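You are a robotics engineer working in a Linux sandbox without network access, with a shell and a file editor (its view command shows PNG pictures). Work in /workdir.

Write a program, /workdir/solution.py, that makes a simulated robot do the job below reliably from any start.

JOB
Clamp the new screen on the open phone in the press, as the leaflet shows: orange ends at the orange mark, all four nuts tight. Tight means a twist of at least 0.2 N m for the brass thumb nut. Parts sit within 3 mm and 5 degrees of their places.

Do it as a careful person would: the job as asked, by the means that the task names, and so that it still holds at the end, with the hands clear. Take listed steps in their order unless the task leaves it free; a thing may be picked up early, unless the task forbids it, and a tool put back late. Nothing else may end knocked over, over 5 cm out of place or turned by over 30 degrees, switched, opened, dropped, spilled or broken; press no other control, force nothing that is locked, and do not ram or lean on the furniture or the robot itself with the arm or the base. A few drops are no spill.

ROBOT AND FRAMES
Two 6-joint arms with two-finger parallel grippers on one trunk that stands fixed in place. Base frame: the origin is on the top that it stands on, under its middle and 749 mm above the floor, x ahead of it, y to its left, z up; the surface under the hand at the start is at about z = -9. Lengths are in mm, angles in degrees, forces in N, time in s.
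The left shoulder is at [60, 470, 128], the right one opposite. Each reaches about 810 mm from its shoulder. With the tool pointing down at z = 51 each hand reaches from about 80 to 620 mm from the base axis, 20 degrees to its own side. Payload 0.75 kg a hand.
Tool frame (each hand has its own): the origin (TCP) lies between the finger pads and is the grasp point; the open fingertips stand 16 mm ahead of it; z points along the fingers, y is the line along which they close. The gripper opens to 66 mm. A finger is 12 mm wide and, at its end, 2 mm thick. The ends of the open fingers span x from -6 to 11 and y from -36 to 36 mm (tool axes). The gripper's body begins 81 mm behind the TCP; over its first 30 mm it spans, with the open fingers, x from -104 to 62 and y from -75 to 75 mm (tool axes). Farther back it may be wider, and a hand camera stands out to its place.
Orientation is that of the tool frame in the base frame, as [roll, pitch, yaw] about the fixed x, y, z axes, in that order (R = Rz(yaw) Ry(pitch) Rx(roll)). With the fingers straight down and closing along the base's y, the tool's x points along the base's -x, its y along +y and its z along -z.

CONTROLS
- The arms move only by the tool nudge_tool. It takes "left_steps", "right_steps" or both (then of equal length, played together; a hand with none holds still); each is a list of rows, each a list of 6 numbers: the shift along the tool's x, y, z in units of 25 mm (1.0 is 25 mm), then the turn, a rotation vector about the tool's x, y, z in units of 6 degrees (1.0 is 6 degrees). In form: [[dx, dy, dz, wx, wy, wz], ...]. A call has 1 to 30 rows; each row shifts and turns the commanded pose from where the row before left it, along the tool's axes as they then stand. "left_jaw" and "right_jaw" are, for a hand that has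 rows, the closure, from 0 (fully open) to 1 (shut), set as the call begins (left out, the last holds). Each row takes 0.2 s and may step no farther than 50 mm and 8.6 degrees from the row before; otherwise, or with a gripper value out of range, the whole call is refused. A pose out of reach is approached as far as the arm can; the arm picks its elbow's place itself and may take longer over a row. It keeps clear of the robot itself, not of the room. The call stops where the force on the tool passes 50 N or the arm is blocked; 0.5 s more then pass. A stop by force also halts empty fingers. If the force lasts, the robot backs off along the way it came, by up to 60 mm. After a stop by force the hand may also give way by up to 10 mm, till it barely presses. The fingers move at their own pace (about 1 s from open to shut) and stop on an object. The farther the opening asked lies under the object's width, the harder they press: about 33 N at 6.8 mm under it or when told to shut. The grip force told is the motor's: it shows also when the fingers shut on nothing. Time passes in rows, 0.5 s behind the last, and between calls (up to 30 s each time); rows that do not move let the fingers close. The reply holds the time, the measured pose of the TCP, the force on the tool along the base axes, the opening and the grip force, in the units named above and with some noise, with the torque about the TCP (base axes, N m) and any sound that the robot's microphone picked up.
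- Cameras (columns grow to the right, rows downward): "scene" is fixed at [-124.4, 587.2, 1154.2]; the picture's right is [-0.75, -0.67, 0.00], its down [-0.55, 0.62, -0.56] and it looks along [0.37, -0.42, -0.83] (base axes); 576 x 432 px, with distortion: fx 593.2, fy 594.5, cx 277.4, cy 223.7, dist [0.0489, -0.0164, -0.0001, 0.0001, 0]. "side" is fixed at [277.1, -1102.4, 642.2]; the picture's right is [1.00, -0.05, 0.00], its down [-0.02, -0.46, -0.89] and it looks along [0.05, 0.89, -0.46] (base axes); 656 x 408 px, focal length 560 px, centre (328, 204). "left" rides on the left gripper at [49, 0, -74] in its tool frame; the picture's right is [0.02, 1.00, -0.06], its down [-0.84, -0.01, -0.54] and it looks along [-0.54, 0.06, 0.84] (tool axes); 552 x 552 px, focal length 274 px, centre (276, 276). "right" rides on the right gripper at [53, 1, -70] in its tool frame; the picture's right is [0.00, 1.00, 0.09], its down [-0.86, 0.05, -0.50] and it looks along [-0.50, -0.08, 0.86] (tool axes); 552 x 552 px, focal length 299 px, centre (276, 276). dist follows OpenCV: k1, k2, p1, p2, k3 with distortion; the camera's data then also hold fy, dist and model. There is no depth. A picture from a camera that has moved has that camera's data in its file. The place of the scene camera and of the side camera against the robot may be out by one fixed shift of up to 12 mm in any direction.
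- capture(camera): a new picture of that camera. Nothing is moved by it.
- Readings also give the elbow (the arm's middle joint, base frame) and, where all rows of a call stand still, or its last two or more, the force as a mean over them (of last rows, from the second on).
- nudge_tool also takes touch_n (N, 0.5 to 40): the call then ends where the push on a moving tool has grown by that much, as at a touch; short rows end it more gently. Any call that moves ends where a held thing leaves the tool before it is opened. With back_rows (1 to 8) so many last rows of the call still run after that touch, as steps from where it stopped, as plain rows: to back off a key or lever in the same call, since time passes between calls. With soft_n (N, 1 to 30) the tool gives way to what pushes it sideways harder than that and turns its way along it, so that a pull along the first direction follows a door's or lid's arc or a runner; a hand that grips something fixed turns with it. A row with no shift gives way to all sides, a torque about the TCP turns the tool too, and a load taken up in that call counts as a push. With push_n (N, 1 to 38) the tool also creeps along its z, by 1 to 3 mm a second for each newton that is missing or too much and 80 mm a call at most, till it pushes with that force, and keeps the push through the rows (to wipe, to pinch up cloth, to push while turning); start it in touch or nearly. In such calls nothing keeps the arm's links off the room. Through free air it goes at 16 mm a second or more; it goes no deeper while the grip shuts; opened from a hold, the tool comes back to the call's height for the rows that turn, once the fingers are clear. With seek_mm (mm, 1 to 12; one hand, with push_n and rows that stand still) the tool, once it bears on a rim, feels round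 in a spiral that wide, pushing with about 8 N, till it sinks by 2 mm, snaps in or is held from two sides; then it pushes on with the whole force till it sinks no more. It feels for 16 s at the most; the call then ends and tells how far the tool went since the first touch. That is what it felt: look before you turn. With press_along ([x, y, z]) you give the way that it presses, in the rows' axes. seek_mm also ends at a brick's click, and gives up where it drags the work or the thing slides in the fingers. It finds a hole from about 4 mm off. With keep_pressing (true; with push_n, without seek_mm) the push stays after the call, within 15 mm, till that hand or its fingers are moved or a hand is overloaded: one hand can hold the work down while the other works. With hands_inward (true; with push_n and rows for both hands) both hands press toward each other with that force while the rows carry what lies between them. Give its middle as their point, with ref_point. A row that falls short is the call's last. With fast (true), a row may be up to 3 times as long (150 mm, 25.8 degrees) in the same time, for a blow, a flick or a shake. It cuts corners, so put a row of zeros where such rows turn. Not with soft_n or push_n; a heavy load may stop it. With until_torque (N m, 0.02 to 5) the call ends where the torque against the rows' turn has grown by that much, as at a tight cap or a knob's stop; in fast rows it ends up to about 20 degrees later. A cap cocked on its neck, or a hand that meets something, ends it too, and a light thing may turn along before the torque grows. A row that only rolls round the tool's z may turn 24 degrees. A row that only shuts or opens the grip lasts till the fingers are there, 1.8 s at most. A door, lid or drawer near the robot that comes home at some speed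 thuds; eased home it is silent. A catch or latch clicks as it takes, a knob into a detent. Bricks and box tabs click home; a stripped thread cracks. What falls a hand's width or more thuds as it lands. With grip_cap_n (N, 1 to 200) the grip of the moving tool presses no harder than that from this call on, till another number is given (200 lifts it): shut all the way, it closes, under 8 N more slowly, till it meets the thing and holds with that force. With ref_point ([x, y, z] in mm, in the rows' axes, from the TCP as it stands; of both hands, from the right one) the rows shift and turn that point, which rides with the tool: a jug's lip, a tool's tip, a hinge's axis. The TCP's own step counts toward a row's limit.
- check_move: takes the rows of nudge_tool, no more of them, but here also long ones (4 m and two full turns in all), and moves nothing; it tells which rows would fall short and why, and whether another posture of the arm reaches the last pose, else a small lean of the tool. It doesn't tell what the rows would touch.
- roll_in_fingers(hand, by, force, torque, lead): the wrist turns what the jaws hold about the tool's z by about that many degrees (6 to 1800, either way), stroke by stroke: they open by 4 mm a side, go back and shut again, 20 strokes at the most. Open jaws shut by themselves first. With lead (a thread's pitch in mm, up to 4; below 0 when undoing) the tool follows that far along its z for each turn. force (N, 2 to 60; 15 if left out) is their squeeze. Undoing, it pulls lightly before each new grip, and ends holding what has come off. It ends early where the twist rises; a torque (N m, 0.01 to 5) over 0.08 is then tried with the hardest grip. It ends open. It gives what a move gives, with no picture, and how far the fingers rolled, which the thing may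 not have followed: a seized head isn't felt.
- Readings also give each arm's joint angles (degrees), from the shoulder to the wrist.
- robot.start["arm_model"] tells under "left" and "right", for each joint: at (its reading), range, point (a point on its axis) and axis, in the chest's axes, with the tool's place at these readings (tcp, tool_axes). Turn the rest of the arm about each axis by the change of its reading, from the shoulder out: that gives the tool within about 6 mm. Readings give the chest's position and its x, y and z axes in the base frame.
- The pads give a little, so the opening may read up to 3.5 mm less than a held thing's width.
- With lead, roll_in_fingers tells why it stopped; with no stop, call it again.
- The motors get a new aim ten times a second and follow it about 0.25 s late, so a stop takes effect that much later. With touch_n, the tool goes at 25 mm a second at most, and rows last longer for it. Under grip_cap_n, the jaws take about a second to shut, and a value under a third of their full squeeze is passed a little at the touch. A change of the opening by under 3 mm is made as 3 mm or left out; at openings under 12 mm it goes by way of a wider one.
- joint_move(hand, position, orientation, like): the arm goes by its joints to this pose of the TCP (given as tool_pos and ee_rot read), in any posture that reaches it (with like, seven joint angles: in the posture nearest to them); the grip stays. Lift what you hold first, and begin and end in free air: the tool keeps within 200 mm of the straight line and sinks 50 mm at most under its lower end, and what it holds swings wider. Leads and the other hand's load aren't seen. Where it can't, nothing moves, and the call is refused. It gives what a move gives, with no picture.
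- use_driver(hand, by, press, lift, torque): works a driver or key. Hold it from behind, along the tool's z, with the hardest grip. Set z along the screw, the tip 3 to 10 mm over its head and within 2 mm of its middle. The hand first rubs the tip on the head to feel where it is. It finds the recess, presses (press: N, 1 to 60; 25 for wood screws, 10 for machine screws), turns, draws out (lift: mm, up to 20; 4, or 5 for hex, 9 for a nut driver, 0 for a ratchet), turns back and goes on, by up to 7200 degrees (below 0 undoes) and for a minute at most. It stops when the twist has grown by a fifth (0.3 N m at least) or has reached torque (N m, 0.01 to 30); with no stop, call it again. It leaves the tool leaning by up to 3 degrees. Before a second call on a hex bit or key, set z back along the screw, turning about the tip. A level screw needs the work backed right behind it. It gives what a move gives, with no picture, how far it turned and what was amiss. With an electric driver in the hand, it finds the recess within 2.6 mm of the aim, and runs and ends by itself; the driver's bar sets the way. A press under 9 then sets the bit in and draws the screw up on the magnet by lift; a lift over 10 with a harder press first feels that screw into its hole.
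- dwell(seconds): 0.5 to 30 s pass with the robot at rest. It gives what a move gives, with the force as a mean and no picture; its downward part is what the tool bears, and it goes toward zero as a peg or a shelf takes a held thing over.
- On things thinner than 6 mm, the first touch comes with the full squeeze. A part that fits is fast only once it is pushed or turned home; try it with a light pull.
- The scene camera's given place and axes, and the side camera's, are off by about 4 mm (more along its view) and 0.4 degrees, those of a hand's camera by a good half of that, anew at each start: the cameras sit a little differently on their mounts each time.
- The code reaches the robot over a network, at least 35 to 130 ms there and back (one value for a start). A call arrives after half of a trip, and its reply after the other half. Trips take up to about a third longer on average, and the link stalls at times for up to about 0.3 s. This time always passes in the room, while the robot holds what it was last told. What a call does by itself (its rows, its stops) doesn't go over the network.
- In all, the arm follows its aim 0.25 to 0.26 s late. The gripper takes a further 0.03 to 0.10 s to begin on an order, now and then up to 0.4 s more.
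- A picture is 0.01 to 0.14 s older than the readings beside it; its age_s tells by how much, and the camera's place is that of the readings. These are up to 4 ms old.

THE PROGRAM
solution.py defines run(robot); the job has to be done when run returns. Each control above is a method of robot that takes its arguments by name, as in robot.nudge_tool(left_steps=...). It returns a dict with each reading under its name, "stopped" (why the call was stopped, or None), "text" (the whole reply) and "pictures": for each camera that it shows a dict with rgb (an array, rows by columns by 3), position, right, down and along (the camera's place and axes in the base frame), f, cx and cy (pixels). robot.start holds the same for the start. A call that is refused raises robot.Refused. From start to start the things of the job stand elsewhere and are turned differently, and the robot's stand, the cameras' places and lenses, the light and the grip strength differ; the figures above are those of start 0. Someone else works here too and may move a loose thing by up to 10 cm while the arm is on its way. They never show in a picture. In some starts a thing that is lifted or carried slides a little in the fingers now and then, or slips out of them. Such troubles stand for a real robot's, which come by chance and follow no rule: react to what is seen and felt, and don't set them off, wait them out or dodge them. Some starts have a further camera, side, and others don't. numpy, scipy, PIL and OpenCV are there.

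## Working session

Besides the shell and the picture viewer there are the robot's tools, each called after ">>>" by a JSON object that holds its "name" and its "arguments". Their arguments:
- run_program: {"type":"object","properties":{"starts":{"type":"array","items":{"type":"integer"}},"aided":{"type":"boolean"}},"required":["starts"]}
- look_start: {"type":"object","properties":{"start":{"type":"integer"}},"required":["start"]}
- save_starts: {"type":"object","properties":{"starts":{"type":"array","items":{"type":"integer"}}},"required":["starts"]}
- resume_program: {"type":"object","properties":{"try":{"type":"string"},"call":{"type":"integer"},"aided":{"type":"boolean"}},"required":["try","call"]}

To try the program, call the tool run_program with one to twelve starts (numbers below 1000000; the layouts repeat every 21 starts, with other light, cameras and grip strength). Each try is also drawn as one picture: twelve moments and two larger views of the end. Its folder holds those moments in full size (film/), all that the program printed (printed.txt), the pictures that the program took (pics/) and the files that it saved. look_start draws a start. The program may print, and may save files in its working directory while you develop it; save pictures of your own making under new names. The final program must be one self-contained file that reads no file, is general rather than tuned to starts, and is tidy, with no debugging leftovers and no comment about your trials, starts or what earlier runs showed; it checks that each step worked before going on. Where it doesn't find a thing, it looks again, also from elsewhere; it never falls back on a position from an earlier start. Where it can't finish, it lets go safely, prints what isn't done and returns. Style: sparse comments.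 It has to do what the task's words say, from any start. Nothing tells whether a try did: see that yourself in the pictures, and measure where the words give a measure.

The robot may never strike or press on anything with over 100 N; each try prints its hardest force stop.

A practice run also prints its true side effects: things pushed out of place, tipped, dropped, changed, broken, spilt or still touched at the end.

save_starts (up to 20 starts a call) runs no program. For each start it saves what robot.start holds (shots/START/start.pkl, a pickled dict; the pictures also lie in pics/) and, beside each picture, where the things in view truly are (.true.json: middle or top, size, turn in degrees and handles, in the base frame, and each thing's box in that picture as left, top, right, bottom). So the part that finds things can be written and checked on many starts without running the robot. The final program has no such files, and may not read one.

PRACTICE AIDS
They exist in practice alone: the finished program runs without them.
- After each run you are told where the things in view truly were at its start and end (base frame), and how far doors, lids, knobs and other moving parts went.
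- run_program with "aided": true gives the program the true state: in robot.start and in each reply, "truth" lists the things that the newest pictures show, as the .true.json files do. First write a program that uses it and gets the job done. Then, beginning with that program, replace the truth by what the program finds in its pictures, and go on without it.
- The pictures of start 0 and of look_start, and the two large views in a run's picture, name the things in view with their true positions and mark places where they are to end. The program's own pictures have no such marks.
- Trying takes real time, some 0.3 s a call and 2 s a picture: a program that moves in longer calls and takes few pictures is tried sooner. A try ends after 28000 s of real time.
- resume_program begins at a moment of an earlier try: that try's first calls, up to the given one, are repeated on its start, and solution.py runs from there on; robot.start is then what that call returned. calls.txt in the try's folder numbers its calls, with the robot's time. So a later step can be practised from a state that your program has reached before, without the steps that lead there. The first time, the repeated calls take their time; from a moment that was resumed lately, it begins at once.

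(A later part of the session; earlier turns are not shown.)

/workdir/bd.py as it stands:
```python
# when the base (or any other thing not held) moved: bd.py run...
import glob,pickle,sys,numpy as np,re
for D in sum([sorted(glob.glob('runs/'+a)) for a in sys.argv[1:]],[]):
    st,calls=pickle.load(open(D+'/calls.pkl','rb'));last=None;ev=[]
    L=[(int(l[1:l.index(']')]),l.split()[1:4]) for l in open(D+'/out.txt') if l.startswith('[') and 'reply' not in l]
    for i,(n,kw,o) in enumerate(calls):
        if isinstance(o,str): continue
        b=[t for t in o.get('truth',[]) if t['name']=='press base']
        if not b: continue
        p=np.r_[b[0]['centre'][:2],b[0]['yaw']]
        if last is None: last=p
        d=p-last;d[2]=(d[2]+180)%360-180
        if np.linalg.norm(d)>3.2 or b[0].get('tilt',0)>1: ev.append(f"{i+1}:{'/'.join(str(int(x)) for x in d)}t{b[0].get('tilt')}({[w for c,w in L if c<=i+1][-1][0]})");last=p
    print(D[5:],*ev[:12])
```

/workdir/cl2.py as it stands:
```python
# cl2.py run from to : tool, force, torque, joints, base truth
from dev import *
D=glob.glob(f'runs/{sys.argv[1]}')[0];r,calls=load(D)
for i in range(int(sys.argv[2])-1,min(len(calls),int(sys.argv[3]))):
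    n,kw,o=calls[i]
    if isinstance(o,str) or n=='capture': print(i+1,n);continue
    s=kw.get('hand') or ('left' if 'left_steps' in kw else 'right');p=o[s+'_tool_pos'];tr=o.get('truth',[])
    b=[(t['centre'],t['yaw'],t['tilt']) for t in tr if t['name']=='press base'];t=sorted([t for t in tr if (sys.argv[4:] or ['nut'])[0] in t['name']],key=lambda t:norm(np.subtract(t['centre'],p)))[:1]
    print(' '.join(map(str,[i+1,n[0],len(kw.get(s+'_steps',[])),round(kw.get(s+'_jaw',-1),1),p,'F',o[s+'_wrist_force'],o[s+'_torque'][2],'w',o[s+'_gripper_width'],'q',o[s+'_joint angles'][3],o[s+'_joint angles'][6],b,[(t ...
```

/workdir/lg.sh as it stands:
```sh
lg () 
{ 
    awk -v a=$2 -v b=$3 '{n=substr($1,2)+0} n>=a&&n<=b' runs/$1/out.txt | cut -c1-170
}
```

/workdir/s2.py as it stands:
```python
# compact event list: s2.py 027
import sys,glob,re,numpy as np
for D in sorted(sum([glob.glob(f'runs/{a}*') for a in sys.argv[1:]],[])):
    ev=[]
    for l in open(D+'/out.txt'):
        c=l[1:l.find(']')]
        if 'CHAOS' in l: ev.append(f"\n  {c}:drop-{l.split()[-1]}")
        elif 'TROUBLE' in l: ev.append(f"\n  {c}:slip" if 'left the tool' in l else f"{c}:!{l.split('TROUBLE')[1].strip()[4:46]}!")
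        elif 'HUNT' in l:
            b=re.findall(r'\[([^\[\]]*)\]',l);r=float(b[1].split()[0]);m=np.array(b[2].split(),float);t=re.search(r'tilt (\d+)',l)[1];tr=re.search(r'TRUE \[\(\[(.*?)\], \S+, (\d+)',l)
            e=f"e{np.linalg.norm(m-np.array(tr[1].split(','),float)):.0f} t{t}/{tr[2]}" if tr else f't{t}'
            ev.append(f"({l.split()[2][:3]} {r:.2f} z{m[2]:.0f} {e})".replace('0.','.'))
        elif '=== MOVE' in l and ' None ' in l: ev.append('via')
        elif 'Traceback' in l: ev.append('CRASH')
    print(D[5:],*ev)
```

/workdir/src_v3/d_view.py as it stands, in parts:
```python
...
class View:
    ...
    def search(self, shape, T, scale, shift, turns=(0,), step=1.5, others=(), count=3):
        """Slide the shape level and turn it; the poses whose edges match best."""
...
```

>>> {"name": "run_program", "arguments": {"starts": [228,270,262,212,214,215,216,217,218,219], "aided": true}}

```text
start 228: the program ran to its end; ended at 2046 s after 1343 calls; force stops 0; side effects: none; picture: runs/033_start228/film.png
truly, at the start (base frame, mm): press base middle [377.0, -42.0, 32.0], turned -84.0 degrees; blue end nest middle [437.0, 163.0, 14.0], turned 124.0 degrees; blue end nest middle [443.0, 291.0, 14.0], turned 168.0 degrees; red bed block middle [203.0, 81.0, 3.0], turned -139.0 degrees; open phone body middle [476.0, -248.0, 14.0], turned -83.0 degrees; new screen middle [364.0, -255.0, 11.0], turned 97.0 degrees; green rubber pad middle [488.0, -1.0, 3.0], turned -84.0 degrees; pressure plate middle [283.0, -269.0, 13.0], turned 93.0 degrees; black cross bar middle [201.0, 361.0, 4.0], turned 96.0 degrees; black cross bar middle [174.0, -91.0, 4.0], turned -94.0 degrees; brass thumb nut middle [304.0, 99.0, 7.0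], turned -44.0 degrees; brass thumb nut middle [117.0, 176.0, 7.0], turned 9.0 degrees; brass thumb nut middle [297.0, 173.0, 7.0], turned 156.0 degrees; brass thumb nut middle [391.0, 356.0, 7.0], turned -55.0 degrees; ribbed rest middle [368.0, -257.0, 5.0], turned -83.0 degrees; silver shield can middle [316.0, -440.0, 12.0], turned -92.0 degrees
truly, at the end (base frame, mm): press base middle [364.0, -63.0, 32.0], turned -87.0 degrees; blue end nest middle [367.0, -124.0, 29.0], turned -86.0 degrees; blue end nest middle [360.0, 0.0, 29.0], turned 93.0 degrees; red bed block middle [363.0, -63.0, 18.0], turned 93.0 degrees; open phone body middle [364.0, -62.0, 26.0], turned -87.0 degrees; new screen middle [364.0, -62.0, 31.0], turned -87.0 degrees; green rubber pad middle [364.0, -62.0, 36.0], turned -87.0 degrees; pressure plate middle [365.0, -61.0, 43.0], turned -87.0 degrees; black cross bar middle [362.0, -22.0, 52.0], turned -87.0 degrees; black cross bar middle [365.0, -102.0, 52.0], turned 93.0 degrees; brass thumb nut middle [317.0, -105.0, 64.0], turned 140.0 degrees; brass thumb nut middle [415.0, -100.0, 64.0], turned 152.0 degrees; brass thumb nut middle [312.0, -26.0, 64.0], turned -153.0 degrees; brass thumb nut middle [410.0, -21.0, 64.0], turned -177.0 degrees; silver shield can middle [316.0, -440.0, 12.0], turned -92.0 degrees; white sim reader middle [314.0, -518.0, 12.0], turned -92.0 degrees

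start 270: the program ran to its end; ended at 1954 s after 1272 calls; force stops 0; side effects: none; picture: runs/033_start270/film.png
truly, at the start (base frame, mm): press base middle [377.0, -42.0, 32.0], turned -84.0 degrees; blue end nest middle [437.0, 163.0, 14.0], turned 124.0 degrees; blue end nest middle [443.0, 291.0, 14.0], turned 168.0 degrees; red bed block middle [203.0, 81.0, 3.0], turned -139.0 degrees; open phone body middle [476.0, -248.0, 14.0], turned -83.0 degrees; new screen middle [364.0, -255.0, 11.0], turned 97.0 degrees; green rubber pad middle [488.0, -1.0, 3.0], turned -84.0 degrees; pressure plate middle [283.0, -269.0, 13.0], turned 93.0 degrees; black cross bar middle [201.0, 361.0, 4.0], turned 96.0 degrees; black cross bar middle [174.0, -91.0, 4.0], turned -94.0 degrees; brass thumb nut middle [304.0, 99.0, 7.0], turned -44.0 degrees; brass thumb nut middle [117.0, 176.0, 7.0], turned 9.0 degrees; brass thumb nut middle [297.0, 173.0, 7.0], turned 156.0 degrees; brass thumb nut middle [391.0, 356.0, 7.0], turned -55.0 degrees; ribbed rest middle [368.0, -257.0, 5.0], turned -83.0 degrees; leaflet middle [644.0, -4.0, 135.0], turned -87.0 degrees
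truly, at the end (base frame, mm): press base middle [363.0, -63.0, 32.0], turned -85.0 degrees; blue end nest middle [369.0, -124.0, 29.0], turned -85.0 degrees; blue end nest middle [357.0, -1.0, 29.0], turned 95.0 degrees; red bed block middle [363.0, -63.0, 18.0], turned 95.0 degrees; open phone body middle [364.0, -62.0, 26.0], turned -85.0 degrees; new screen middle [363.0, -62.0, 31.0], turned -85.0 degrees; green rubber pad middle [364.0, -61.0, 36.0], turned -85.0 degrees; pressure plate middle [364.0, -62.0, 43.0], turned 95.0 degrees; black cross bar middle [360.0, -23.0, 52.0], turned 95.0 degrees; black cross bar middle [366.0, -102.0, 52.0], turned -85.0 degrees; brass thumb nut middle [318.0, -107.0, 64.0], turned -12.0 degrees; brass thumb nut middle [415.0, -98.0, 64.0], turned 138.0 degrees; brass thumb nut middle [310.0, -28.0, 64.0], turned -167.0 degrees; brass thumb nut middle [408.0, -19.0, 64.0], turned 92.0 degrees; silver shield can middle [316.0, -440.0, 12.0], turned -92.0 degrees; white sim reader middle [314.0, -518.0, 12.0], turned -92.0 degrees

start 262: the program ran to its end; ended at 1691 s after 1095 calls; force stops 0; side effects: none; picture: runs/033_start262/film.png
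truly, at the start (base frame, mm): press base middle [369.0, -19.0, 33.0], turned -95.0 degrees; blue end nest middle [263.0, 168.0, 15.0], turned -81.0 degrees; blue end nest middle [539.0, 241.0, 15.0], turned -168.0 degrees; red bed block middle [434.0, 342.0, 3.0], turned 85.0 degrees; open phone body middle [242.0, -192.0, 13.0], turned 77.0 degrees; new screen middle [339.0, -213.0, 11.0], turned 83.0 degrees; green rubber pad middle [482.0, -45.0, 3.0], turned -95.0 degrees; pressure plate middle [436.0, -222.0, 13.0], turned -98.0 degrees; black cross bar middle [237.0, -1.0, 4.0], turned -176.0 degrees; black cross bar middle [395.0, 131.0, 4.0], turned 98.0 degrees; brass thumb nut middle [127.0, 241.0, 7.0], turned 162.0 degrees; brass thumb nut middle [265.0, 281.0, 7.0], turned -3.0 degrees; brass thumb nut middle [384.0, 261.0, 7.0], turned -125.0 degrees; brass thumb nut middle [455.0, 214.0, 7.0], turned 24.0 degrees; ribbed rest middle [337.0, -208.0, 4.0], turned -97.0 degrees; frame glue carton middle [613.0, 385.0, 45.0], turned -31.0 degrees
truly, at the end (base frame, mm): press base middle [355.0, -41.0, 33.0], turned -97.0 degrees; blue end nest middle [348.0, -105.0, 30.0], turned -97.0 degrees; blue end nest middle [363.0, 23.0, 30.0], turned 83.0 degrees; red bed block middle [355.0, -40.0, 18.0], turned -97.0 degrees; open phone body middle [357.0, -40.0, 26.0], turned -97.0 degrees; new screen middle [356.0, -40.0, 31.0], turned -97.0 degrees; green rubber pad middle [357.0, -40.0, 37.0], turned -96.0 degrees; pressure plate middle [357.0, -41.0, 45.0], turned -97.0 degrees; black cross bar middle [350.0, -82.0, 53.0], turned 84.0 degrees; black cross bar middle [361.0, 0.0, 53.0], turned -97.0 degrees; brass thumb nut middle [310.0, 5.0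, 66.0], turned 108.0 degrees; brass thumb nut middle [301.0, -76.0, 66.0], turned 178.0 degrees; brass thumb nut middle [410.0, -6.0, 66.0], turned 139.0 degrees; brass thumb nut middle [401.0, -87.0, 66.0], turned -124.0 degrees; brown link board middle [290.0, -440.0, 10.0], turned -79.0 degrees; green main board middle [364.0, -474.0, 11.0], turned -79.0 degrees

start 212: the program ran to its end; ended at 1653 s after 1070 calls; force stops 0; side effects: none; picture: runs/033_start212/film.png
truly, at the start (base frame, mm): press base middle [293.0, -19.0, 30.0], turned -97.0 degrees; blue end nest middle [429.0, 95.0, 12.0], turned -42.0 degrees; blue end nest middle [135.0, 58.0, 12.0], turned -101.0 degrees; red bed block middle [167.0, -40.0, 1.0], turned 106.0 degrees; open phone body middle [395.0, -260.0, 11.0], turned -97.0 degrees; new screen middle [309.0, -224.0, 9.0], turned 70.0 degrees; green rubber pad middle [429.0, -25.0, 1.0], turned -86.0 degrees; pressure plate middle [224.0, -199.0, 11.0], turned 73.0 degrees; black cross bar middle [312.0, 171.0, 1.0], turned 77.0 degrees; black cross bar middle [225.0, 306.0, 1.0], turned 176.0 degrees; brass thumb nut middle [83.0, 165.0, 4.0], turned 9.0 degrees; brass thumb nut middle [164.0, 178.0, 4.0], turned 24.0 degrees; brass thumb nut middle [136.0, 126.0, 4.0], turned 137.0 degrees; brass thumb nut middle [334.0, 230.0, 4.0], turned 131.0 degrees; leaflet middle [588.0, -30.0, 135.0], turned -91.0 degrees; ribbed rest middle [308.0, -227.0, 2.0], turned -105.0 degrees
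truly, at the end (base frame, mm): press base middle [292.0, -19.0, 30.0], turned -97.0 degrees; blue end nest middle [300.0, 45.0, 27.0], turned 83.0 degrees; blue end nest middle [285.0, -82.0, 27.0], turned -97.0 degrees; red bed block middle [293.0, -19.0, 16.0], turned 83.0 degrees; open phone body middle [293.0, -18.0, 24.0], turned -97.0 degrees; new screen middle [293.0, -18.0, 29.0], turned -97.0 degrees; green rubber pad middle [293.0, -18.0, 34.0], turned 83.0 degrees; pressure plate middle [293.0, -20.0, 42.0], turned 83.0 degrees; black cross bar middle [298.0, 21.0, 51.0], turned 83.0 degrees; black cross bar middle [288.0, -60.0, 51.0], turned -97.0 degrees; brass thumb nut middle [237.0, -53.0, 63.0], turned -104.0 degrees; brass thumb nut middle [347.0, 16.0, 63.0], turned -156.0 degrees; brass thumb nut middle [337.0, -65.0, 63.0], turned 20.0 degrees; brass thumb nut middle [247.0, 28.0, 63.0], turned -177.0 degrees; brown link board middle [277.0, -447.0, 8.0], turned -97.0 degrees; green main board middle [342.0, -496.0, 9.0], turned -97.0 degrees

start 214: the program ran to its end; ended at 2227 s after 1518 calls; force stops 0; side effects: none; picture: runs/033_start214/film.png
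truly, at the start (base frame, mm): press base middle [244.0, 12.0, 27.0], turned -77.0 degrees; blue end nest middle [492.0, 246.0, 11.0], turned -73.0 degrees; blue end nest middle [388.0, 412.0, 11.0], turned 5.0 degrees; red bed block middle [343.0, 130.0, 1.0], turned 38.0 degrees; open phone body middle [443.0, -220.0, 11.0], turned -64.0 degrees; new screen middle [348.0, -212.0, 9.0], turned 82.0 degrees; green rubber pad middle [488.0, 6.0, 1.0], turned -97.0 degrees; pressure plate middle [256.0, -210.0, 11.0], turned -75.0 degrees; black cross bar middle [397.0, -28.0, 2.0], turned -164.0 degrees; black cross bar middle [552.0, 322.0, 2.0], turned 122.0 degrees; brass thumb nut middle [280.0, 163.0, 4.0], turned -68.0 degrees; brass thumb nut middle [209.0, 219.0, 4.0], turned 27.0 degrees; brass thumb nut middle [355.0, 303.0, 4.0], turned 160.0 degrees; brass thumb nut middle [308.0, 331.0, 4.0], turned -17.0 degrees; ribbed rest middle [350.0, -213.0, 3.0], turned -91.0 degrees; leaflet middle [630.0, -18.0, 123.0], turned -96.0 degrees
truly, at the end (base frame, mm): press base middle [270.0, 110.0, 27.0], turned -173.0 degrees; blue end nest middle [214.0, 103.0, 24.0], turned -173.0 degrees; blue end nest middle [325.0, 118.0, 24.0], turned 7.0 degrees; red bed block middle [269.0, 110.0, 14.0], turned -173.0 degrees; open phone body middle [269.0, 110.0, 21.0], turned -173.0 degrees; new screen middle [270.0, 111.0, 26.0], turned -172.0 degrees; green rubber pad middle [271.0, 111.0, 31.0], turned -172.0 degrees; pressure plate middle [269.0, 110.0, 38.0], turned -173.0 degrees; black cross bar middle [304.0, 115.0, 45.0], turned -173.0 degrees; black cross bar middle [234.0, 106.0, 45.0], turned 7.0 degrees; brass thumb nut middle [311.0, 71.0, 56.0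], turned -60.0 degrees; brass thumb nut middle [229.0, 150.0, 56.0], turned -68.0 degrees; brass thumb nut middle [300.0, 159.0, 56.0], turned -97.0 degrees; brass thumb nut middle [240.0, 62.0, 56.0], turned -19.0 degrees; brown link board middle [287.0, -452.0, 10.0], turned -71.0 degrees; white sim reader middle [247.0, -506.0, 11.0], turned -71.0 degrees

start 215: the program ran to its end; ended at 1369 s after 916 calls; force stops 0; side effects: none; picture: runs/033_start215/film.png
truly, at the start (base frame, mm): press base middle [235.0, 20.0, 23.0], turned 13.0 degrees; blue end nest middle [276.0, 169.0, 6.0], turned -60.0 degrees; blue end nest middle [431.0, 215.0, 6.0], turned 56.0 degrees; red bed block middle [468.0, 352.0, -5.0], turned 97.0 degrees; open phone body middle [316.0, -234.0, 6.0], turned 103.0 degrees; new screen middle [389.0, -196.0, 4.0], turned -77.0 degrees; green rubber pad middle [468.0, -3.0, -5.0], turned -68.0 degrees; pressure plate middle [474.0, -165.0, 6.0], turned -65.0 degrees; black cross bar middle [314.0, 454.0, -5.0], turned 16.0 degrees; black cross bar middle [162.0, 182.0, -5.0], turned 19.0 degrees; brass thumb nut middle [81.0, 298.0, -2.0], turned -80.0 degrees; brass thumb nut middle [151.0, 318.0, -2.0], turned -52.0 degrees; brass thumb nut middle [267.0, 232.0, -2.0], turned -111.0 degrees; brass thumb nut middle [303.0, 278.0, -2.0], turned 74.0 degrees; ribbed rest middle [391.0, -194.0, -3.0], turned -73.0 degrees; leaflet middle [620.0, 51.0, 115.0], turned -84.0 degrees
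truly, at the end (base frame, mm): press base middle [233.0, 28.0, 23.0], turned 12.0 degrees; blue end nest middle [173.0, 16.0, 20.0], turned -168.0 degrees; blue end nest middle [293.0, 41.0, 20.0], turned 11.0 degrees; red bed block middle [233.0, 28.0, 9.0], turned 12.0 degrees; open phone body middle [233.0, 28.0, 17.0], turned 12.0 degrees; new screen middle [233.0, 29.0, 22.0], turned 12.0 degrees; green rubber pad middle [233.0, 28.0, 27.0], turned -168.0 degrees; pressure plate middle [234.0, 28.0, 35.0], turned 11.0 degrees; black cross bar middle [272.0, 35.0, 43.0], turned -168.0 degrees; black cross bar middle [195.0, 19.0, 43.0], turned 11.0 degrees; brass thumb nut middle [185.0, 68.0, 55.0], turned -154.0 degrees; brass thumb nut middle [205.0, -27.0, 55.0], turned 53.0 degrees; brass thumb nut middle [262.0, 84.0, 55.0], turned 57.0 degrees; brass thumb nut middle [282.0, -11.0, 55.0], turned 148.0 degrees; white sim reader middle [306.0, -512.0, 3.0], turned -70.0 degrees; brown link board middle [343.0, -453.0, 2.0], turned -70.0 degrees

start 216: the program ran to its end; ended at 2078 s after 1333 calls; force stops 0; side effects: none; picture: runs/033_start216/film.png
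truly, at the start (base frame, mm): press base middle [290.0, -45.0, 22.0], turned -88.0 degrees; blue end nest middle [62.0, 233.0, 5.0], turned 19.0 degrees; blue end nest middle [388.0, 216.0, 5.0], turned -162.0 degrees; red bed block middle [379.0, 335.0, -6.0], turned 51.0 degrees; open phone body middle [362.0, -242.0, 5.0], turned 108.0 degrees; new screen middle [256.0, -245.0, 3.0], turned -95.0 degrees; green rubber pad middle [423.0, -44.0, -6.0], turned -94.0 degrees; pressure plate middle [156.0, -233.0, 5.0], turned 96.0 degrees; black cross bar middle [141.0, -8.0, -5.0], turned -152.0 degrees; black cross bar middle [348.0, 104.0, -5.0], turned 112.0 degrees; brass thumb nut middle [225.0, 137.0, -3.0], turned -47.0 degrees; brass thumb nut middle [206.0, 248.0, -3.0], turned 112.0 degrees; brass thumb nut middle [327.0, 163.0, -3.0], turned -175.0 degrees; brass thumb nut middle [285.0, 301.0, -3.0], turned -90.0 degrees; frame glue carton middle [584.0, 320.0, 60.0], turned -30.0 degrees; leaflet middle [579.0, -55.0, 133.0], turned -94.0 degrees
truly, at the end (base frame, mm): press base middle [289.0, -46.0, 22.0], turned -95.0 degrees; blue end nest middle [284.0, -106.0, 19.0], turned -95.0 degrees; blue end nest middle [294.0, 14.0, 19.0], turned 85.0 degrees; red bed block middle [289.0, -46.0, 8.0], turned -95.0 degrees; open phone body middle [289.0, -46.0, 16.0], turned -95.0 degrees; new screen middle [289.0, -45.0, 21.0], turned -94.0 degrees; green rubber pad middle [289.0, -45.0, 26.0], turned 86.0 degrees; pressure plate middle [289.0, -46.0, 33.0], turned 85.0 degrees; black cross bar middle [285.0, -84.0, 41.0], turned 84.0 degrees; black cross bar middle [292.0, -8.0, 41.0], turned 85.0 degrees; brass thumb nut middle [333.0, -88.0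, 53.0], turned 35.0 degrees; brass thumb nut middle [244.0, -4.0, 53.0], turned -130.0 degrees; brass thumb nut middle [339.0, -11.0, 53.0], turned 21.0 degrees; brass thumb nut middle [238.0, -80.0, 53.0], turned 88.0 degrees; white phone battery middle [315.0, -462.0, 4.0], turned -85.0 degrees; brown link board middle [256.0, -502.0, 1.0], turned -85.0 degrees

start 217: the program ran to its end; ended at 1507 s after 1058 calls; force stops 0; side effects: none; picture: runs/033_start217/film.png
truly, at the start (base frame, mm): press base middle [272.0, 36.0, 27.0], turned -152.0 degrees; blue end nest middle [47.0, 150.0, 10.0], turned -14.0 degrees; blue end nest middle [529.0, 275.0, 10.0], turned -82.0 degrees; red bed block middle [397.0, 98.0, -1.0], turned 150.0 degrees; open phone body middle [264.0, -217.0, 10.0], turned -107.0 degrees; new screen middle [350.0, -229.0, 8.0], turned -99.0 degrees; green rubber pad middle [468.0, -40.0, -1.0], turned -93.0 degrees; pressure plate middle [443.0, -237.0, 10.0], turned -70.0 degrees; black cross bar middle [381.0, -65.0, 0.0], turned -166.0 degrees; black cross bar middle [450.0, 188.0, 0.0], turned 7.0 degrees; brass thumb nut middle [331.0, 258.0, 2.0], turned -41.0 degrees; brass thumb nut middle [158.0, 362.0, 2.0], turned -143.0 degrees; brass thumb nut middle [393.0, 202.0, 2.0], turned 126.0 degrees; brass thumb nut middle [223.0, 263.0, 2.0], turned -176.0 degrees; ribbed rest middle [352.0, -227.0, 1.0], turned -96.0 degrees; leaflet middle [633.0, 14.0, 130.0], turned -90.0 degrees
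truly, at the end (base frame, mm): press base middle [273.0, 35.0, 27.0], turned -153.0 degrees; blue end nest middle [327.0, 63.0, 24.0], turned 27.0 degrees; blue end nest middle [219.0, 7.0, 24.0], turned -153.0 degrees; red bed block middle [272.0, 35.0, 14.0], turned -153.0 degrees; open phone body middle [274.0, 35.0, 21.0], turned -153.0 degrees; new screen middle [274.0, 35.0, 26.0], turned -153.0 degrees; green rubber pad middle [274.0, 35.0, 31.0], turned -153.0 degrees; pressure plate middle [272.0, 35.0, 38.0], turned 27.0 degrees; black cross bar middle [239.0, 17.0, 47.0], turned 28.0 degrees; black cross bar middle [306.0, 53.0, 47.0], turned -153.0 degrees; brass thumb nut middle [329.0, 11.0, 58.0], turned 16.0 degrees; brass thumb nut middle [217.0, 60.0, 58.0], turned -43.0 degrees; brass thumb nut middle [285.0, 95.0, 58.0], turned 124.0 degrees; brass thumb nut middle [260.0, -25.0, 58.0], turned 98.0 degrees; brown link board middle [303.0, -428.0, 7.0], turned -114.0 degrees; green main board middle [350.0, -498.0, 8.0], turned -114.0 degrees

start 218: the program ran to its end; ended at 1371 s after 932 calls; force stops 0; side effects: none; picture: runs/033_start218/film.png
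truly, at the start (base frame, mm): press base middle [280.0, 91.0, 25.0], turned -81.0 degrees; blue end nest middle [351.0, 365.0, 8.0], turned -29.0 degrees; blue end nest middle [439.0, 348.0, 8.0], turned -131.0 degrees; red bed block middle [406.0, 258.0, -2.0], turned -120.0 degrees; open phone body middle [237.0, -162.0, 8.0], turned -88.0 degrees; new screen middle [325.0, -177.0, 5.0], turned 82.0 degrees; green rubber pad middle [403.0, 69.0, -2.0], turned -96.0 degrees; pressure plate middle [423.0, -182.0, 7.0], turned -96.0 degrees; black cross bar middle [132.0, -11.0, -2.0], turned -41.0 degrees; black cross bar middle [36.0, 295.0, -2.0], turned -119.0 degrees; brass thumb nut middle [228.0, 319.0, 1.0], turned -72.0 degrees; brass thumb nut middle [173.0, 353.0, 1.0], turned -76.0 degrees; brass thumb nut middle [206.0, 249.0, 1.0], turned -155.0 degrees; brass thumb nut middle [236.0, 417.0, 1.0], turned 21.0 degrees; ribbed rest middle [326.0, -172.0, -1.0], turned -97.0 degrees; leaflet middle [589.0, 39.0, 126.0], turned -90.0 degrees
truly, at the end (base frame, mm): press base middle [283.0, 88.0, 25.0], turned -81.0 degrees; blue end nest middle [273.0, 146.0, 22.0], turned 99.0 degrees; blue end nest middle [292.0, 30.0, 22.0], turned -81.0 degrees; red bed block middle [282.0, 88.0, 11.0], turned 99.0 degrees; open phone body middle [282.0, 89.0, 19.0], turned -81.0 degrees; new screen middle [282.0, 88.0, 23.0], turned -81.0 degrees; green rubber pad middle [281.0, 87.0, 29.0], turned 99.0 degrees; pressure plate middle [281.0, 86.0, 35.0], turned 99.0 degrees; black cross bar middle [288.0, 50.0, 44.0], turned -81.0 degrees; black cross bar middle [277.0, 124.0, 44.0], turned 99.0 degrees; brass thumb nut middle [334.0, 58.0, 55.0], turned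 161.0 degrees; brass thumb nut middle [243.0, 43.0, 55.0], turned 9.0 degrees; brass thumb nut middle [231.0, 117.0, 55.0], turned -180.0 degrees; brass thumb nut middle [322.0, 132.0, 55.0], turned 14.0 degrees; white sim reader middle [256.0, -437.0, 7.0], turned -95.0 degrees; brown link board middle [313.0, -402.0, 6.0], turned -95.0 degrees

start 219: the program ran to its end; ended at 1480 s after 991 calls; force stops 0; side effects: none; picture: runs/033_start219/film.png
truly, at the start (base frame, mm): press base middle [320.0, 12.0, 32.0], turned -88.0 degrees; blue end nest middle [153.0, -98.0, 14.0], turned -117.0 degrees; blue end nest middle [408.0, 400.0, 14.0], turned 167.0 degrees; red bed block middle [160.0, 12.0, 4.0], turned 68.0 degrees; open phone body middle [184.0, -256.0, 14.0], turned -102.0 degrees; new screen middle [278.0, -249.0, 12.0], turned 89.0 degrees; green rubber pad middle [447.0, 27.0, 4.0], turned -88.0 degrees; pressure plate middle [355.0, -254.0, 14.0], turned -94.0 degrees; black cross bar middle [223.0, 202.0, 4.0], turned -24.0 degrees; black cross bar middle [217.0, 401.0, 4.0], turned -82.0 degrees; brass thumb nut middle [111.0, 118.0, 7.0], turned 128.0 degrees; brass thumb nut middle [338.0, 247.0, 7.0], turned -108.0 degrees; brass thumb nut middle [403.0, 145.0, 7.0], turned 163.0 degrees; brass thumb nut middle [300.0, 282.0, 7.0], turned 134.0 degrees; leaflet middle [603.0, 33.0, 142.0], turned -88.0 degrees; ribbed rest middle [272.0, -248.0, 5.0], turned -97.0 degrees
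truly, at the end (base frame, mm): press base middle [322.0, 13.0, 32.0], turned -89.0 degrees; blue end nest middle [324.0, -48.0, 29.0], turned -89.0 degrees; blue end nest middle [321.0, 75.0, 29.0], turned 91.0 degrees; red bed block middle [321.0, 14.0, 18.0], turned -89.0 degrees; open phone body middle [323.0, 13.0, 26.0], turned -88.0 degrees; new screen middle [322.0, 13.0, 31.0], turned -88.0 degrees; green rubber pad middle [322.0, 12.0, 36.0], turned 92.0 degrees; pressure plate middle [322.0, 14.0, 43.0], turned 91.0 degrees; black cross bar middle [320.0, 52.0, 51.0], turned 92.0 degrees; black cross bar middle [323.0, -26.0, 51.0], turned 91.0 degrees; brass thumb nut middle [371.0, -24.0, 63.0], turned -79.0 degrees; brass thumb nut middle [272.0, 51.0, 63.0], turned -162.0 degrees; brass thumb nut middle [369.0, 54.0, 63.0], turned 71.0 degrees; brass thumb nut middle [274.0, -27.0, 63.0], turned -85.0 degrees; brown link board middle [283.0, -444.0, 11.0], turned -101.0 degrees; green main board middle [337.0, -497.0, 13.0], turned -101.0 degrees
```

```bash
cd /workdir; python3 bd.py '033*' | cut -c1-260; python3 s2.py 033 | cut -c1-220 | head -40; grep -h pulled runs/033*/out.txt | head -12
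```

```text
033_start212
033_start214 474:2/-3/-1t0(regrip) 514:2/-2/-2t0(regrip) 523:-3/1/-2t0(regrip) 537:-3/4/0t0(regrip) 543:1/3/-1t0(stroke) 555:-1/3/-1t0(regrip) 582:-1/4/-2t0(regrip) 596:1/4/-2t0(regrip) 597:-3/3/-4t0(regrip) 598:-2/3/-4t0(regrip) 599:-2/3/-4t0(regrip) 600:-3/5
033_start215 111:-3/10/-1t0(down)
033_start216 498:3/-1/-1t0(regrip) 970:3/2/-1t0(regrip) 1063:1/3/2t0(stroke) 1090:-2/-2/-2t0(regrip) 1120:-3/-1/-2t0(regrip) 1327:-3/-2/-3t0(stroke)
033_start217
033_start218 841:3/-1/-1t0(lined)
033_start219
033_start228 468:-6/-10/-2t0(pulled) 469:-3/-5/0t0(pulled) 471:-5/-6/-1t0(pulled)
033_start262 456:-7/-11/-1t0(pulled) 457:-2/-4/0t0(pulled) 458:-2/-3/0t0(pulled) 459:-3/-4/-1t0(pulled)
033_start270 483:-6/-10/0t0(pulled) 484:-2/-3/-1t0(pulled) 485:-4/-4/0t0(pulled) 486:-3/-4/0t0(pulled)
033_start212 552:!nut has been moved! via
033_start214 629:!press base is not where it was! 
  865:slip 
  1018:slip 1236:!nut has been moved! 
  1291:slip 1299:!nut is not where it was! (nut .72 z58 e3 t1/0) 1316:!nut has been moved!
033_start215
033_start216 via via via
033_start217 162:!nest has been moved! 457:!nut has shifted in the fingers! via
033_start218 354:!bar is not where it was! (bar .78 z-1 e3 t1/0) (bar .78 z-1 e5 t0/0) via
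033_start219 via
033_start228 via via via via 1163:!nut has shifted in the fingers!
033_start262 via 
  621:slip (nut .82 z7 e3 t1/0) via via
033_start270 via 425:!bar has been moved! 432:!bar has been moved! via via via
[468] pulled [ -9.46 -11.64   5.33] [16.4, 21.4, -4.0]
[469] pulled [-12.96 -16.05   7.12] [14.0, 19.2, -3.2]
[470] pulled [-14.87 -18.16   8.02] [16.3, 21.3, -3.5]
[471] pulled [-18.31 -22.57  10.24] [15.1, 21.2, -1.9]
[456] pulled [-10.26 -12.58   5.23] [13.4, 21.6, -3.3]
[457] pulled [-12.89 -16.33   6.56] [14.3, 23.8, -2.6]
[458] pulled [-14.92 -19.11   7.4 ] [14.0, 23.3, -3.3]
[459] pulled [-17.98 -23.46   8.46] [13.8, 22.6, -3.4]
[483] pulled [ -8.87 -11.83   7.81] [16.6, 19.5, -2.2]
[484] pulled [-11.29 -15.02   9.69] [14.0, 18.6, -1.7]
[485] pulled [-14.54 -19.77  11.8 ] [15.4, 20.6, -0.3]
[486] pulled [-17.78 -24.11  13.68] [13.7, 18.4, 0.0]
```

```bash
cd /workdir; . ./lg.sh; lg 033_start214 425 660 | grep -v 'locate\|rss' | cut -c1-150 | head -70; python3 cl2.py 033_start214 458 476 | cut -c1-130;python3 cl2.py 033_start214 590 606 | cut -c1-130
```

```text
[426] at grasp [-0.47  0.56 -0.1  -0.11  0.    0.07] [0.6, -0.8, 2.6]
[427] width 23.8 25.2 32.9
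[430] load [0.72 0.74] 39 [0.05 1.2  0.44 0.03 0.15 0.  ] 23.8
[433] base 0.73 0.28 86 [-0.45  0.05  0.21  0.16 -0.56 -0.25]
[433] load [0.75 0.74] 39 [0.01 0.02 0.03 0.   0.03 0.  ] 23.8
[436] base 0.74 0.28 75 [ 0.17 -0.16  0.16 -0.01 -0.47 -0.08]
[436] load [0.75 0.76] 39 [0.04 0.   0.03 0.   0.02 0.  ] 23.8
[437] lined up [-0.12 -0.04  9.4   0.07  0.15  0.03] TRUE [1.3 1.  8. ] yaw 21 tilt 0 base [244.0, 12.0] -77.0
[439] feel [ 0.2 -0.   0.1] 1.6 TRUE [ 0.1  0.3 -2. ] yaw 12 tilt 0 base [244.0, 12.0] -77.0
[440] feel [-0.2  0.9  0.2] -0.7 TRUE [ 0.1  0.3 -2. ] yaw 13 tilt 0 base [244.0, 12.0] -77.0
[441] feel [ 0.2  0.1 -0. ] 2.1 TRUE [ 0.1  0.3 -2. ] yaw 13 tilt 0 base [244.0, 12.0] -77.0
[441] nut down [ 0.18  0.07 -1.53  0.4   0.04  0.18] TRUE [ 0.1  0.3 -2. ] yaw 13 tilt 0 base [244.0, 12.0] -77.0 True
[446] regrip 0.0 0.76 [ 0.19 -2.06 -0.17] 0.3 -1.6 TRUE [ 0.  -0.7 -3. ] yaw 111 tilt 0 base [244.0, 12.0] -77.0
[453] regrip 320.0 0.79 [ 1.1  -1.05 -1.04] 0.2 -2.6 TRUE [-0.7 -0.1 -4. ] yaw 153 tilt 0 base [245.0, 11.0] -78.0
[460] regrip 640.0 0.78 [ 0.71 -1.21 -0.6 ] 0.3 -3.2 TRUE [ 0.3 -0.1 -5. ] yaw -163 tilt 0 base [245.0, 10.0] -78.0
[467] regrip 960.0 0.76 [ 0.15 -0.34 -0.93] 0.3 -4.2 TRUE [ 0.3 -0.1 -6. ] yaw -123 tilt 0 base [245.0, 10.0] -78.0
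[484] stroke 1240.0 [0.06 0.08 0.05 0.09 0.08 0.09] [] 24.1 120 0.07
[487] regrip 1240.0 0.79 [ 0.86 -0.97 -0.51] 0.3 -4.7 TRUE [-0.5  0.6 -6. ] yaw -41 tilt 0 base [246.0, 9.0] -79.0
[502] stroke 1520.0 [0.03 0.06 0.1  0.05 0.03 0.06] [] 23.8 120 0.07
[505] regrip 1520.0 0.75 [ 1.15 -1.41 -0.79] 0.2 -5.5 TRUE [ 0.5  0.6 -7. ] yaw 37 tilt 0 base [246.0, 8.0] -79.0
[526] stroke 1760.0 [0.09 0.04 0.02 0.09 0.07 0.11] [0.17 0.23 0.29 0.28 0.26 0.08 0.15 0.26] 23.2 135 0.07
[529] regrip 1760.0 0.73 [-1.81  0.55 -0.89] 0.2 -6.3 TRUE [ 0.  -0.1 -8. ] yaw 136 tilt 0 base [243.0, 10.0] -81.0
[542] stroke 1760.0 [0.09 0.04 0.02 0.09 0.07 0.11] [ 0.27  0.25  0.24  0.04  0.11  0.23 -0.13 -0.02] 21.2 -119 0.07
[545] regrip 1760.0 0.78 [ 0.46  3.51 -0.16] 0.3 -6.5 TRUE [-0.4  0.2 -8. ] yaw 135 tilt 0 base [243.0, 15.0] -83.0
[556] stroke 1760.0 [0.09 0.04 0.02 0.09 0.07 0.11] [ 0.24  0.26  0.23  0.09  0.15  0.2   0.01 -0.07] 21.8 -119 0.07
[559] regrip 1760.0 0.77 [0.62 2.5  0.15] 0.2 -6.4 TRUE [-0.1 -0.1 -8. ] yaw 133 tilt 0 base [242.0, 18.0] -84.0
[571] stroke 1760.0 [0.09 0.04 0.02 0.09 0.07 0.11] [ 0.17  0.22  0.21  0.23  0.06  0.18  0.14 -0.11] 22.3 -119 0.07
[574] regrip 1760.0 0.8 [0.4  1.97 0.15] 0.3 -6.2 TRUE [ 0.2 -0.4 -8. ] yaw 131 tilt 0 base [242.0, 21.0] -85.0
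[586] stroke 1765.0 [0.09 0.04 0.02 0.09 0.07 0.11] [ 0.27  0.25  0.24  0.07  0.15  0.08 -0.1 ] 22.0 -119 0.07
[589] regrip 1765.0 0.77 [ 0.74  2.75 -0.19] 0.2 -6.4 TRUE [-0.5  0.3 -8. ] yaw 131 tilt 0 base [242.0, 24.0] -86.0
[603] stroke 1770.0 [0.09 0.04 0.02 0.09 0.07 0.11] [0.2  0.25 0.24 0.32 0.28 0.23 0.26 0.27 0.25] 24.1 -110 0.07
[606] === MOVE nut [308.14 333.02   0.1 ] 0 3 left (30, 0, 0, 0, (30, 0)) 0.0 864.5
[622] at grasp [-0.26  0.68  0.7  -0.1   0.1  -0.14] [0.8, -0.9, -2.6]
[623] width 23.8 25.2 32.8
[626] load [0.67 0.69] 39 [ 0.46  1.23  0.32 -0.08 -0.03  0.  ] 23.8
[629] base 0.16 0.12 45 [-41.12 -20.54   0.13  -0.15   0.33 -24.18]
[629] TROUBLE the press base is not where it was
[634] load [0.57 0.75] 38 [0.32 0.04 0.65 0.01 0.1  0.  ] SLID [-0.52  0.06  2.19  0.15  0.63 -0.  ] 23.5
458 n 3 0.2 [284.1 59 74] F [0.8 -2.7 -0.3] -06 w 50.8 q 82.2 -160.1 [245 10 27] -78 0 [281 54 59] 119 0
459 n 14 -1 [284.1 58.8 74] F [0.4 -0.4 -0.5] -03 w 50.8 q 82.2 159.7 [245 10 27] -78 0 [281 54 59] 119 0
460 capture
461 j 0 -1 [283.2 58.9 76.3] F [-3.5 5 0] 03 w 50.8 q 81.6 159.9 [245 10 27] -78 0 [281 54 59] 119 0
462 j 0 -1 [283.2 58.4 77.6] F [-0.2 0.3 -1.5] 03 w 50.8 q 81.3 159.9 [245 10 27] -78 0 [281 54 59] 119 0
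463 n 5 1 [283 58.4 77.5] F [1.7 -2.5 3.2] 02 w 23.8 q 81.3 159.9 [245 10 27] -78 0 [281 54 59] 119 0
464 n 14 -1 [284.1 58.8 77] F [0.7 -1.5 0.2] 06 w 23.8 q 81.4 -159 [245 10 27] -78 0 [281 54 58] 159 0
465 n 3 0.2 [284.4 58.6 76.9] F [1 -2.3 -0.1] -06 w 50.8 q 81.4 -159.1 [245 10 27] -78 0 [281 54 58] 159 0
466 n 14 -1 [283.7 59.3 77] F [-2.6 3.5 -0.1] -05 w 50.8 q 81.4 159.2 [245 10 27] -78 0 [281 54 58] 159 0
467 capture
468 j 0 -1 [283.1 60.8 76.4] F [3.4 -6 -0.8] 06 w 50.8 q 82 159.4 [245 10 27] -78 0 [281 54 58] 159 0
469 j 0 -1 [282.8 59.8 76.4] F [1.3 -2.8 -0.7] 02 w 50.8 q 82.1 159.4 [245 10 27] -78 0 [281 54 58] 159 0
470 n 5 1 [282.6 60.3 76.4] F [0.5 -0.1 0.7] 01 w 24.1 q 82.1 159.2 [245 10 27] -78 0 [281 54 58] 159 0
471 n 7 -1 [282.7 60.2 76.4] F [-2.7 4.5 0] 05 w 24.1 q 81.7 139.1 [245 10 27] -78 0 [281 54 58] 139 0
472 n 7 -1 [282.8 60.2 76.4] F [-3.4 5.3 0.5] 0.11 w 24.1 q 81.6 119.4 [245 10 27] -78 0 [281 54 58] 119 0
473 n 7 -1 [282.9 60 76.3] F [-5.3 8 0.5] 08 w 24.1 q 81.4 99.2 [245 10 27] -78 0 [281 54 58] 99 0
474 n 7 -1 [283.7 59.2 76.3] F [-3.6 4.8 1.3] 06 w 24.1 q 80.8 79.3 [246 9 27] -78 0 [282 53 58] 79 0
475 n 7 -1 [283.7 59.2 76.2] F [-3.4 5.4 1.5] 04 w 24.1 q 81 59.6 [246 9 27] -78 0 [282 53 58] 59 0
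476 n 7 -1 [283.7 59 76.2] F [-2.9 5.3 -0.1] 06 w 24.1 q 80.9 39.3 [246 9 27] -78 0 [282 53 58] 39 0
590 j 0 -1 [283.4 69.3 74.3] F [2.9 -5 -0.3] 0.1 w 49.9 q 84.5 159.5 [242 24 27] -86 0 [283 63 56] 45 0
591 j 0 -1 [283.6 69.4 74.4] F [-2.7 4.7 -0.5] 07 w 49.9 q 84.5 159.5 [242 24 27] -86 0 [283 63 56] 45 0
592 j 0 -1 [284.4 69.1 73.1] F [-2.7 6 -1.6] 03 w 49.9 q 84.3 159.5 [242 24 27] -86 0 [283 63 56] 45 0
593 n 5 1 [284.8 69.3 73.1] F [-0.5 0.7 -0.7] -06 w 24.1 q 84.3 159.5 [242 24 27] -86 0 [283 63 56] 45 0
594 n 5 -1 [284.8 69.5 73.2] F [-1.9 1.6 -5.2] 06 w 23.8 q 84.2 154.6 [242 24 27] -86 0 [283 63 56] 45 0
595 n 5 -1 [284.8 69.4 73.3] F [-0.3 0.8 -4.4] 0.27 w 23.5 q 84.3 150.2 [242 24 27] -86 0 [283 63 56] 44 0
596 n 5 -1 [285.9 69.2 73.1] F [0 -0.1 -3.1] 0.32 w 23.5 q 84.2 145.1 [242 26 27] -88 0 [284 63 56] 42 0
597 n 5 -1 [286.1 69.1 73.2] F [0.8 -3.2 -3] 0.31 w 23.5 q 84.2 140.1 [239 29 27] -92 0 [285 63 56] 38 0
598 n 5 -1 [286 68.9 73.2] F [1.3 -2.5 -3.7] 0.39 w 23.5 q 84.2 135.2 [237 32 27] -96 0 [285 63 56] 33 0
599 n 5 -1 [285.7 68.8 73.3] F [0.3 -0.3 -7.1] 0.35 w 23.8 q 84.2 130.2 [235 35 27] -100 0 [284 63 56] 29 0
600 n 5 -1 [284.9 69.1 73.5] F [-2.4 3.6 -6.1] 0.3 w 23.8 q 84.1 125 [232 40 27] -105 0 [284 64 56] 24 0
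601 n 5 -1 [285.3 68.6 73.6] F [-1.4 1 0.1] 0.33 w 23.8 q 84.1 120.1 [231 43 27] -109 0 [284 63 56] 19 0
602 n 5 -1 [285.2 68.9 73.7] F [-3.6 3.9 -5.5] 0.34 w 23.8 q 84 115.4 [230 47 27] -112 0 [284 63 56] 15 0
603 n 5 -1 [284.9 68.1 73.7] F [-4.9 4.9 0.3] 0.32 w 24.1 q 83.9 110.1 [230 47 27] -112 0 [284 63 56] 15 0
604 n 4 0.5 [284.9 67.9 73.7] F [0.7 -1.2 -1.1] -04 w 31.9 q 83.9 109.7 [230 47 27] -112 0 [284 63 56] 15 0
605 n 3 -1 [285.1 67.7 92.6] F [0.6 -1.2 -3.1] 03 w 31.9 q 81.7 109.7 [230 47 27] -112 0 [284 63 56] 15 0
606 j 0 -1 [285.3 67.7 102.2] F [-0.3 0.3 -3.5] 0 w 31.9 q 80.6 109.7 [230 47 27] -112 0 [284 63 56] 15 0
```

```bash
cd /workdir; cat > pk.py <<'EOF'
# per nut: peaks of hard strokes, relative yaw and base yaw seen at each regrip
import glob,sys,re
for D in sum([sorted(glob.glob('runs/'+a+'*')) for a in sys.argv[1:]],[]):
    out=[];cur=[];yaw=None
    for l in open(D+'/out.txt'):
        m=re.search(r'base \[.*?\] (\S+)',l)
        if m:
            y=float(m.group(1))
            if yaw is not None and abs((y-yaw+180)%360-180)>1.5 and cur: cur[-1]+=f'<{(y-yaw+180)%360-180:.0f}>'
            yaw=y
        if '] stroke' in l:
            h=[float(x) for x in re.findall(r'\[(.*?)\]',l)[2].split()]
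            if h: cur.append(f'{max(h)*100:.0f}')
        if 'nut down' in l and cur: out.append(','.join(cur));cur=[]
    print(D[5:].replace('_start',' '),' | '.join(out+[','.join(cur)]))
EOF
python3 pk.py 025 031 032 033; cat ty.py
```

```text
025 1 25,24,30 | 23,27,22,24,23,26 | 27,28 | 31,31
025 10 42,33<-2><2> | 41,37 | 38,41 | 44,40
025 11 38,30 | 33,34 | 36,33 | 32,28
025 14 37,43 | 36,39 | 38,37 | 40,38
025 15 41,34 | 31,36 | 37,28 | 36,35
025 16 33,36 | 39,32 | 36,38 | 39,38
025 17 48,36 | 37,44 | 37,42 | 41,61
025 18 40,37 | 35,33 | 38,38 | 31,38
025 20 40,36 | 36,45 | 36,42 | 38,46
025 3 41,42 | 38,36 | 38,38 | 36,38
025 7 47,40 | 37,41 | 45,42 | 40,44
031 168 42<-3>,46 | 40,39<-3> | 39,43 | 43,47
031 169 2,36,40 | 40,39 | 43,40 | 38,45
031 171 29,26,24,29,29,31 | 30,24,28,28,27,28 | 8,28,26,28,26,23 | 25,24,23,26,29,28
031 172 28,27,32,31,26,29 | 27,28,25,31,27,30 | 36,30,23,31,32,27 | 35,27,28<-2>,26,29,27
031 173 35,39 | 26,30,28,37,28,35 | 38,39 | 32,33,36
031 179 
031 181 33,33 | 36,36 | 36,36 | 38,36
031 183 40,39 | 38,36 | 45,45 | 38,42
031 186 2,38,40 | 41,39 | 36,48
031 188 28,28,25,24,27,26 | 35,30,32,30,30,29 | 31,31,29,26,30,30 | 7,24,29,27,25,30
032 205 39,41 | 41,45 | 49,57 | 38,38
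032 207 36,36 | 41,39 | 43,36 | 35,34
032 211 41,41 | 39,39 | 38,52 | 45,43
032 213 39,37 | 36,38 | 37,37 | 37,34
032 220 2,42,37<3> | 47,43 | 39,44 | 40,40
032 228 35 | 41,30,33 | 26,29,33,30,31,31,33,35
032 234 31,26,26,27,28,30 | 29,28,30,31,29,26 | 34,32,31,28,34 | 33,30,29,32,29,27
032 241 -6,37,38<3> | 37,36 | 42,44 | 39,46
032 249 45,33 | 32,33,36 | 34,31,38 | 1,35,35
032 255 36,43 | 38,43 | 42,37 | 40,36
033 212 43,46 | 45,43 | 41,42 | -1,41,42
033 214 29<-2>,27<-2>,26,23,27,32<-26> | 34<-3>,30,29<-3>,29<-5><3> | 26<-2>,30<-3><-4> | 29<-3>,24<-3>,28<-4>,29<-4>,28,29<-3>,27,34<-16><8>,31,28<-4>,28<-2>,27,31<-2>,29<-2>,25<-3>,29<-2>,28<-2>,28,29<-2>,27
033 215 40,48 | 42,62 | 44,44 | 41,40
033 216 31,28,26,30,35,36 | 32,32,30,29,32,36 | 35,31<-2>,32,30,32,31 | 34,31,33
033 217 33,32,35 | -3,36,32,32,38 | 35,38 | 37,31,40
033 218 47,36 | 40,44 | 37,36 | 41,39
033 219 33,33 | 31,32,29,36,33 | 33,35 | 33,33
033 228 34,36 | 38,28,32,35 | 33,30,37 | 38,35
033 262 38,43 | 36,47 | 48,40 | 41,38
033 270 46,38 | 42,50 | 36,44 | -2,37,45
# torque vs true nut yaw (relative to base): ty.py run from to
import glob,pickle,sys,numpy as np
st,calls=pickle.load(open(glob.glob('runs/'+sys.argv[1])[0]+'/calls.pkl','rb'))
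for a,b in zip(sys.argv[2::2],sys.argv[3::2]):
  out=[]
  for n,kw,o in calls[int(a)-1:int(b)]:
    if n!='nudge_tool': continue
    s='left' if 'left_steps' in kw else 'right';p=o[s+'_tool_pos'];tr=o['truth']
    if o[s+'_gripper_width']>35: out+=['|']*(out[-1:]!=['|']);continue
    B=[t for t in tr if t['name']=='press base'][0];t=min([t for t in tr if 'nut' in t['name']],key=lambda t:np.linalg.norm(np.subtract(t['centre'],p)))
    out.append(f"{(B['yaw']-t['yaw'])%360:.0f}:{o[s+'_torque'][2]:.2f}".replace('0.','.'))
  print(*out)
```

```bash
cd /workdir; grep -h '] X ' runs/02[6-9]*/out.txt | cut -c1-200 | head -24; python3 ty.py '025_start1' 540 575 | cut -c1-1500; grep -h 'width' runs/025_start1/out.txt | tail -2;  grep -h 'width' runs/032_start234/out.txt | tail -2; grep -h 'width' runs/032_start213/out.txt | tail -2
```

```text
[29] X slow 224 base [294.0, 77.0] 93.0 -> 226 base [294.0, 77.0] 93.0 (array([-0.03,  0.26,  0.38,  0.37,  0.08,  0.14,  0.24, -0.02]), 23.8) 32.7
[45] X slow 226 base [294.0, 77.0] 93.0 -> 226 base [294.0, 77.0] 93.0 (array([0.03, 0.15, 0.33, 0.37, 0.21, 0.15, 0.3 , 0.09]), 23.5) 33.0
[63] X off3.5 226 base [294.0, 77.0] 93.0 -> 227 base [294.0, 77.0] 93.0 (array([-0.01,  0.17,  0.26,  0.32,  0.23,  0.16,  0.08,  0.11]), 24.5) 33.0
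[85] X off5 227 base [294.0, 77.0] 93.0 -> 228 base [294.0, 77.0] 93.0 (array([0.05, 0.12, 0.32, 0.27, 0.21, 0.13, 0.01, 0.11]), 24.5) 33.1
[102] X low 228 base [294.0, 77.0] 93.0 -> 229 base [294.0, 77.0] 93.0 (array([0.07, 0.15, 0.31, 0.26, 0.29, 0.16, 0.19, 0.29]), 24.0) 33.1
[123] X high 229 base [294.0, 77.0] 93.0 -> 230 base [294.0, 77.0] 93.0 (array([0.1 , 0.06, 0.24, 0.35, 0.27, 0.1 , 0.18, 0.26]), 24.0) 33.0
[132] X quick 230 base [294.0, 77.0] 93.0 -> 230 base [294.0, 77.0] 93.0 23.5 32.9
[138] X quick 230 base [294.0, 77.0] 93.0 -> 230 base [294.0, 77.0] 93.0 22.3 32.6
219:.27 220:.32 221:.27 221:.23 | 221:.01 221:.20 221:.30 222:.31 223:.30 223:.17 223:.22 | 223:.01 223:.07 223:.31 224:.37 224:.27 224:.11 224:.14 225:.27 225:.00 225:-.03 |
[951] width 24.7 26.0 33.2
[977] width 24.7 26.0 33.0
[1141] width 24.9 26.0 33.2
[1171] width 24.6 26.0 32.9
[766] width 24.7 25.9 32.7
[920] width 24.8 25.9 33.0
```

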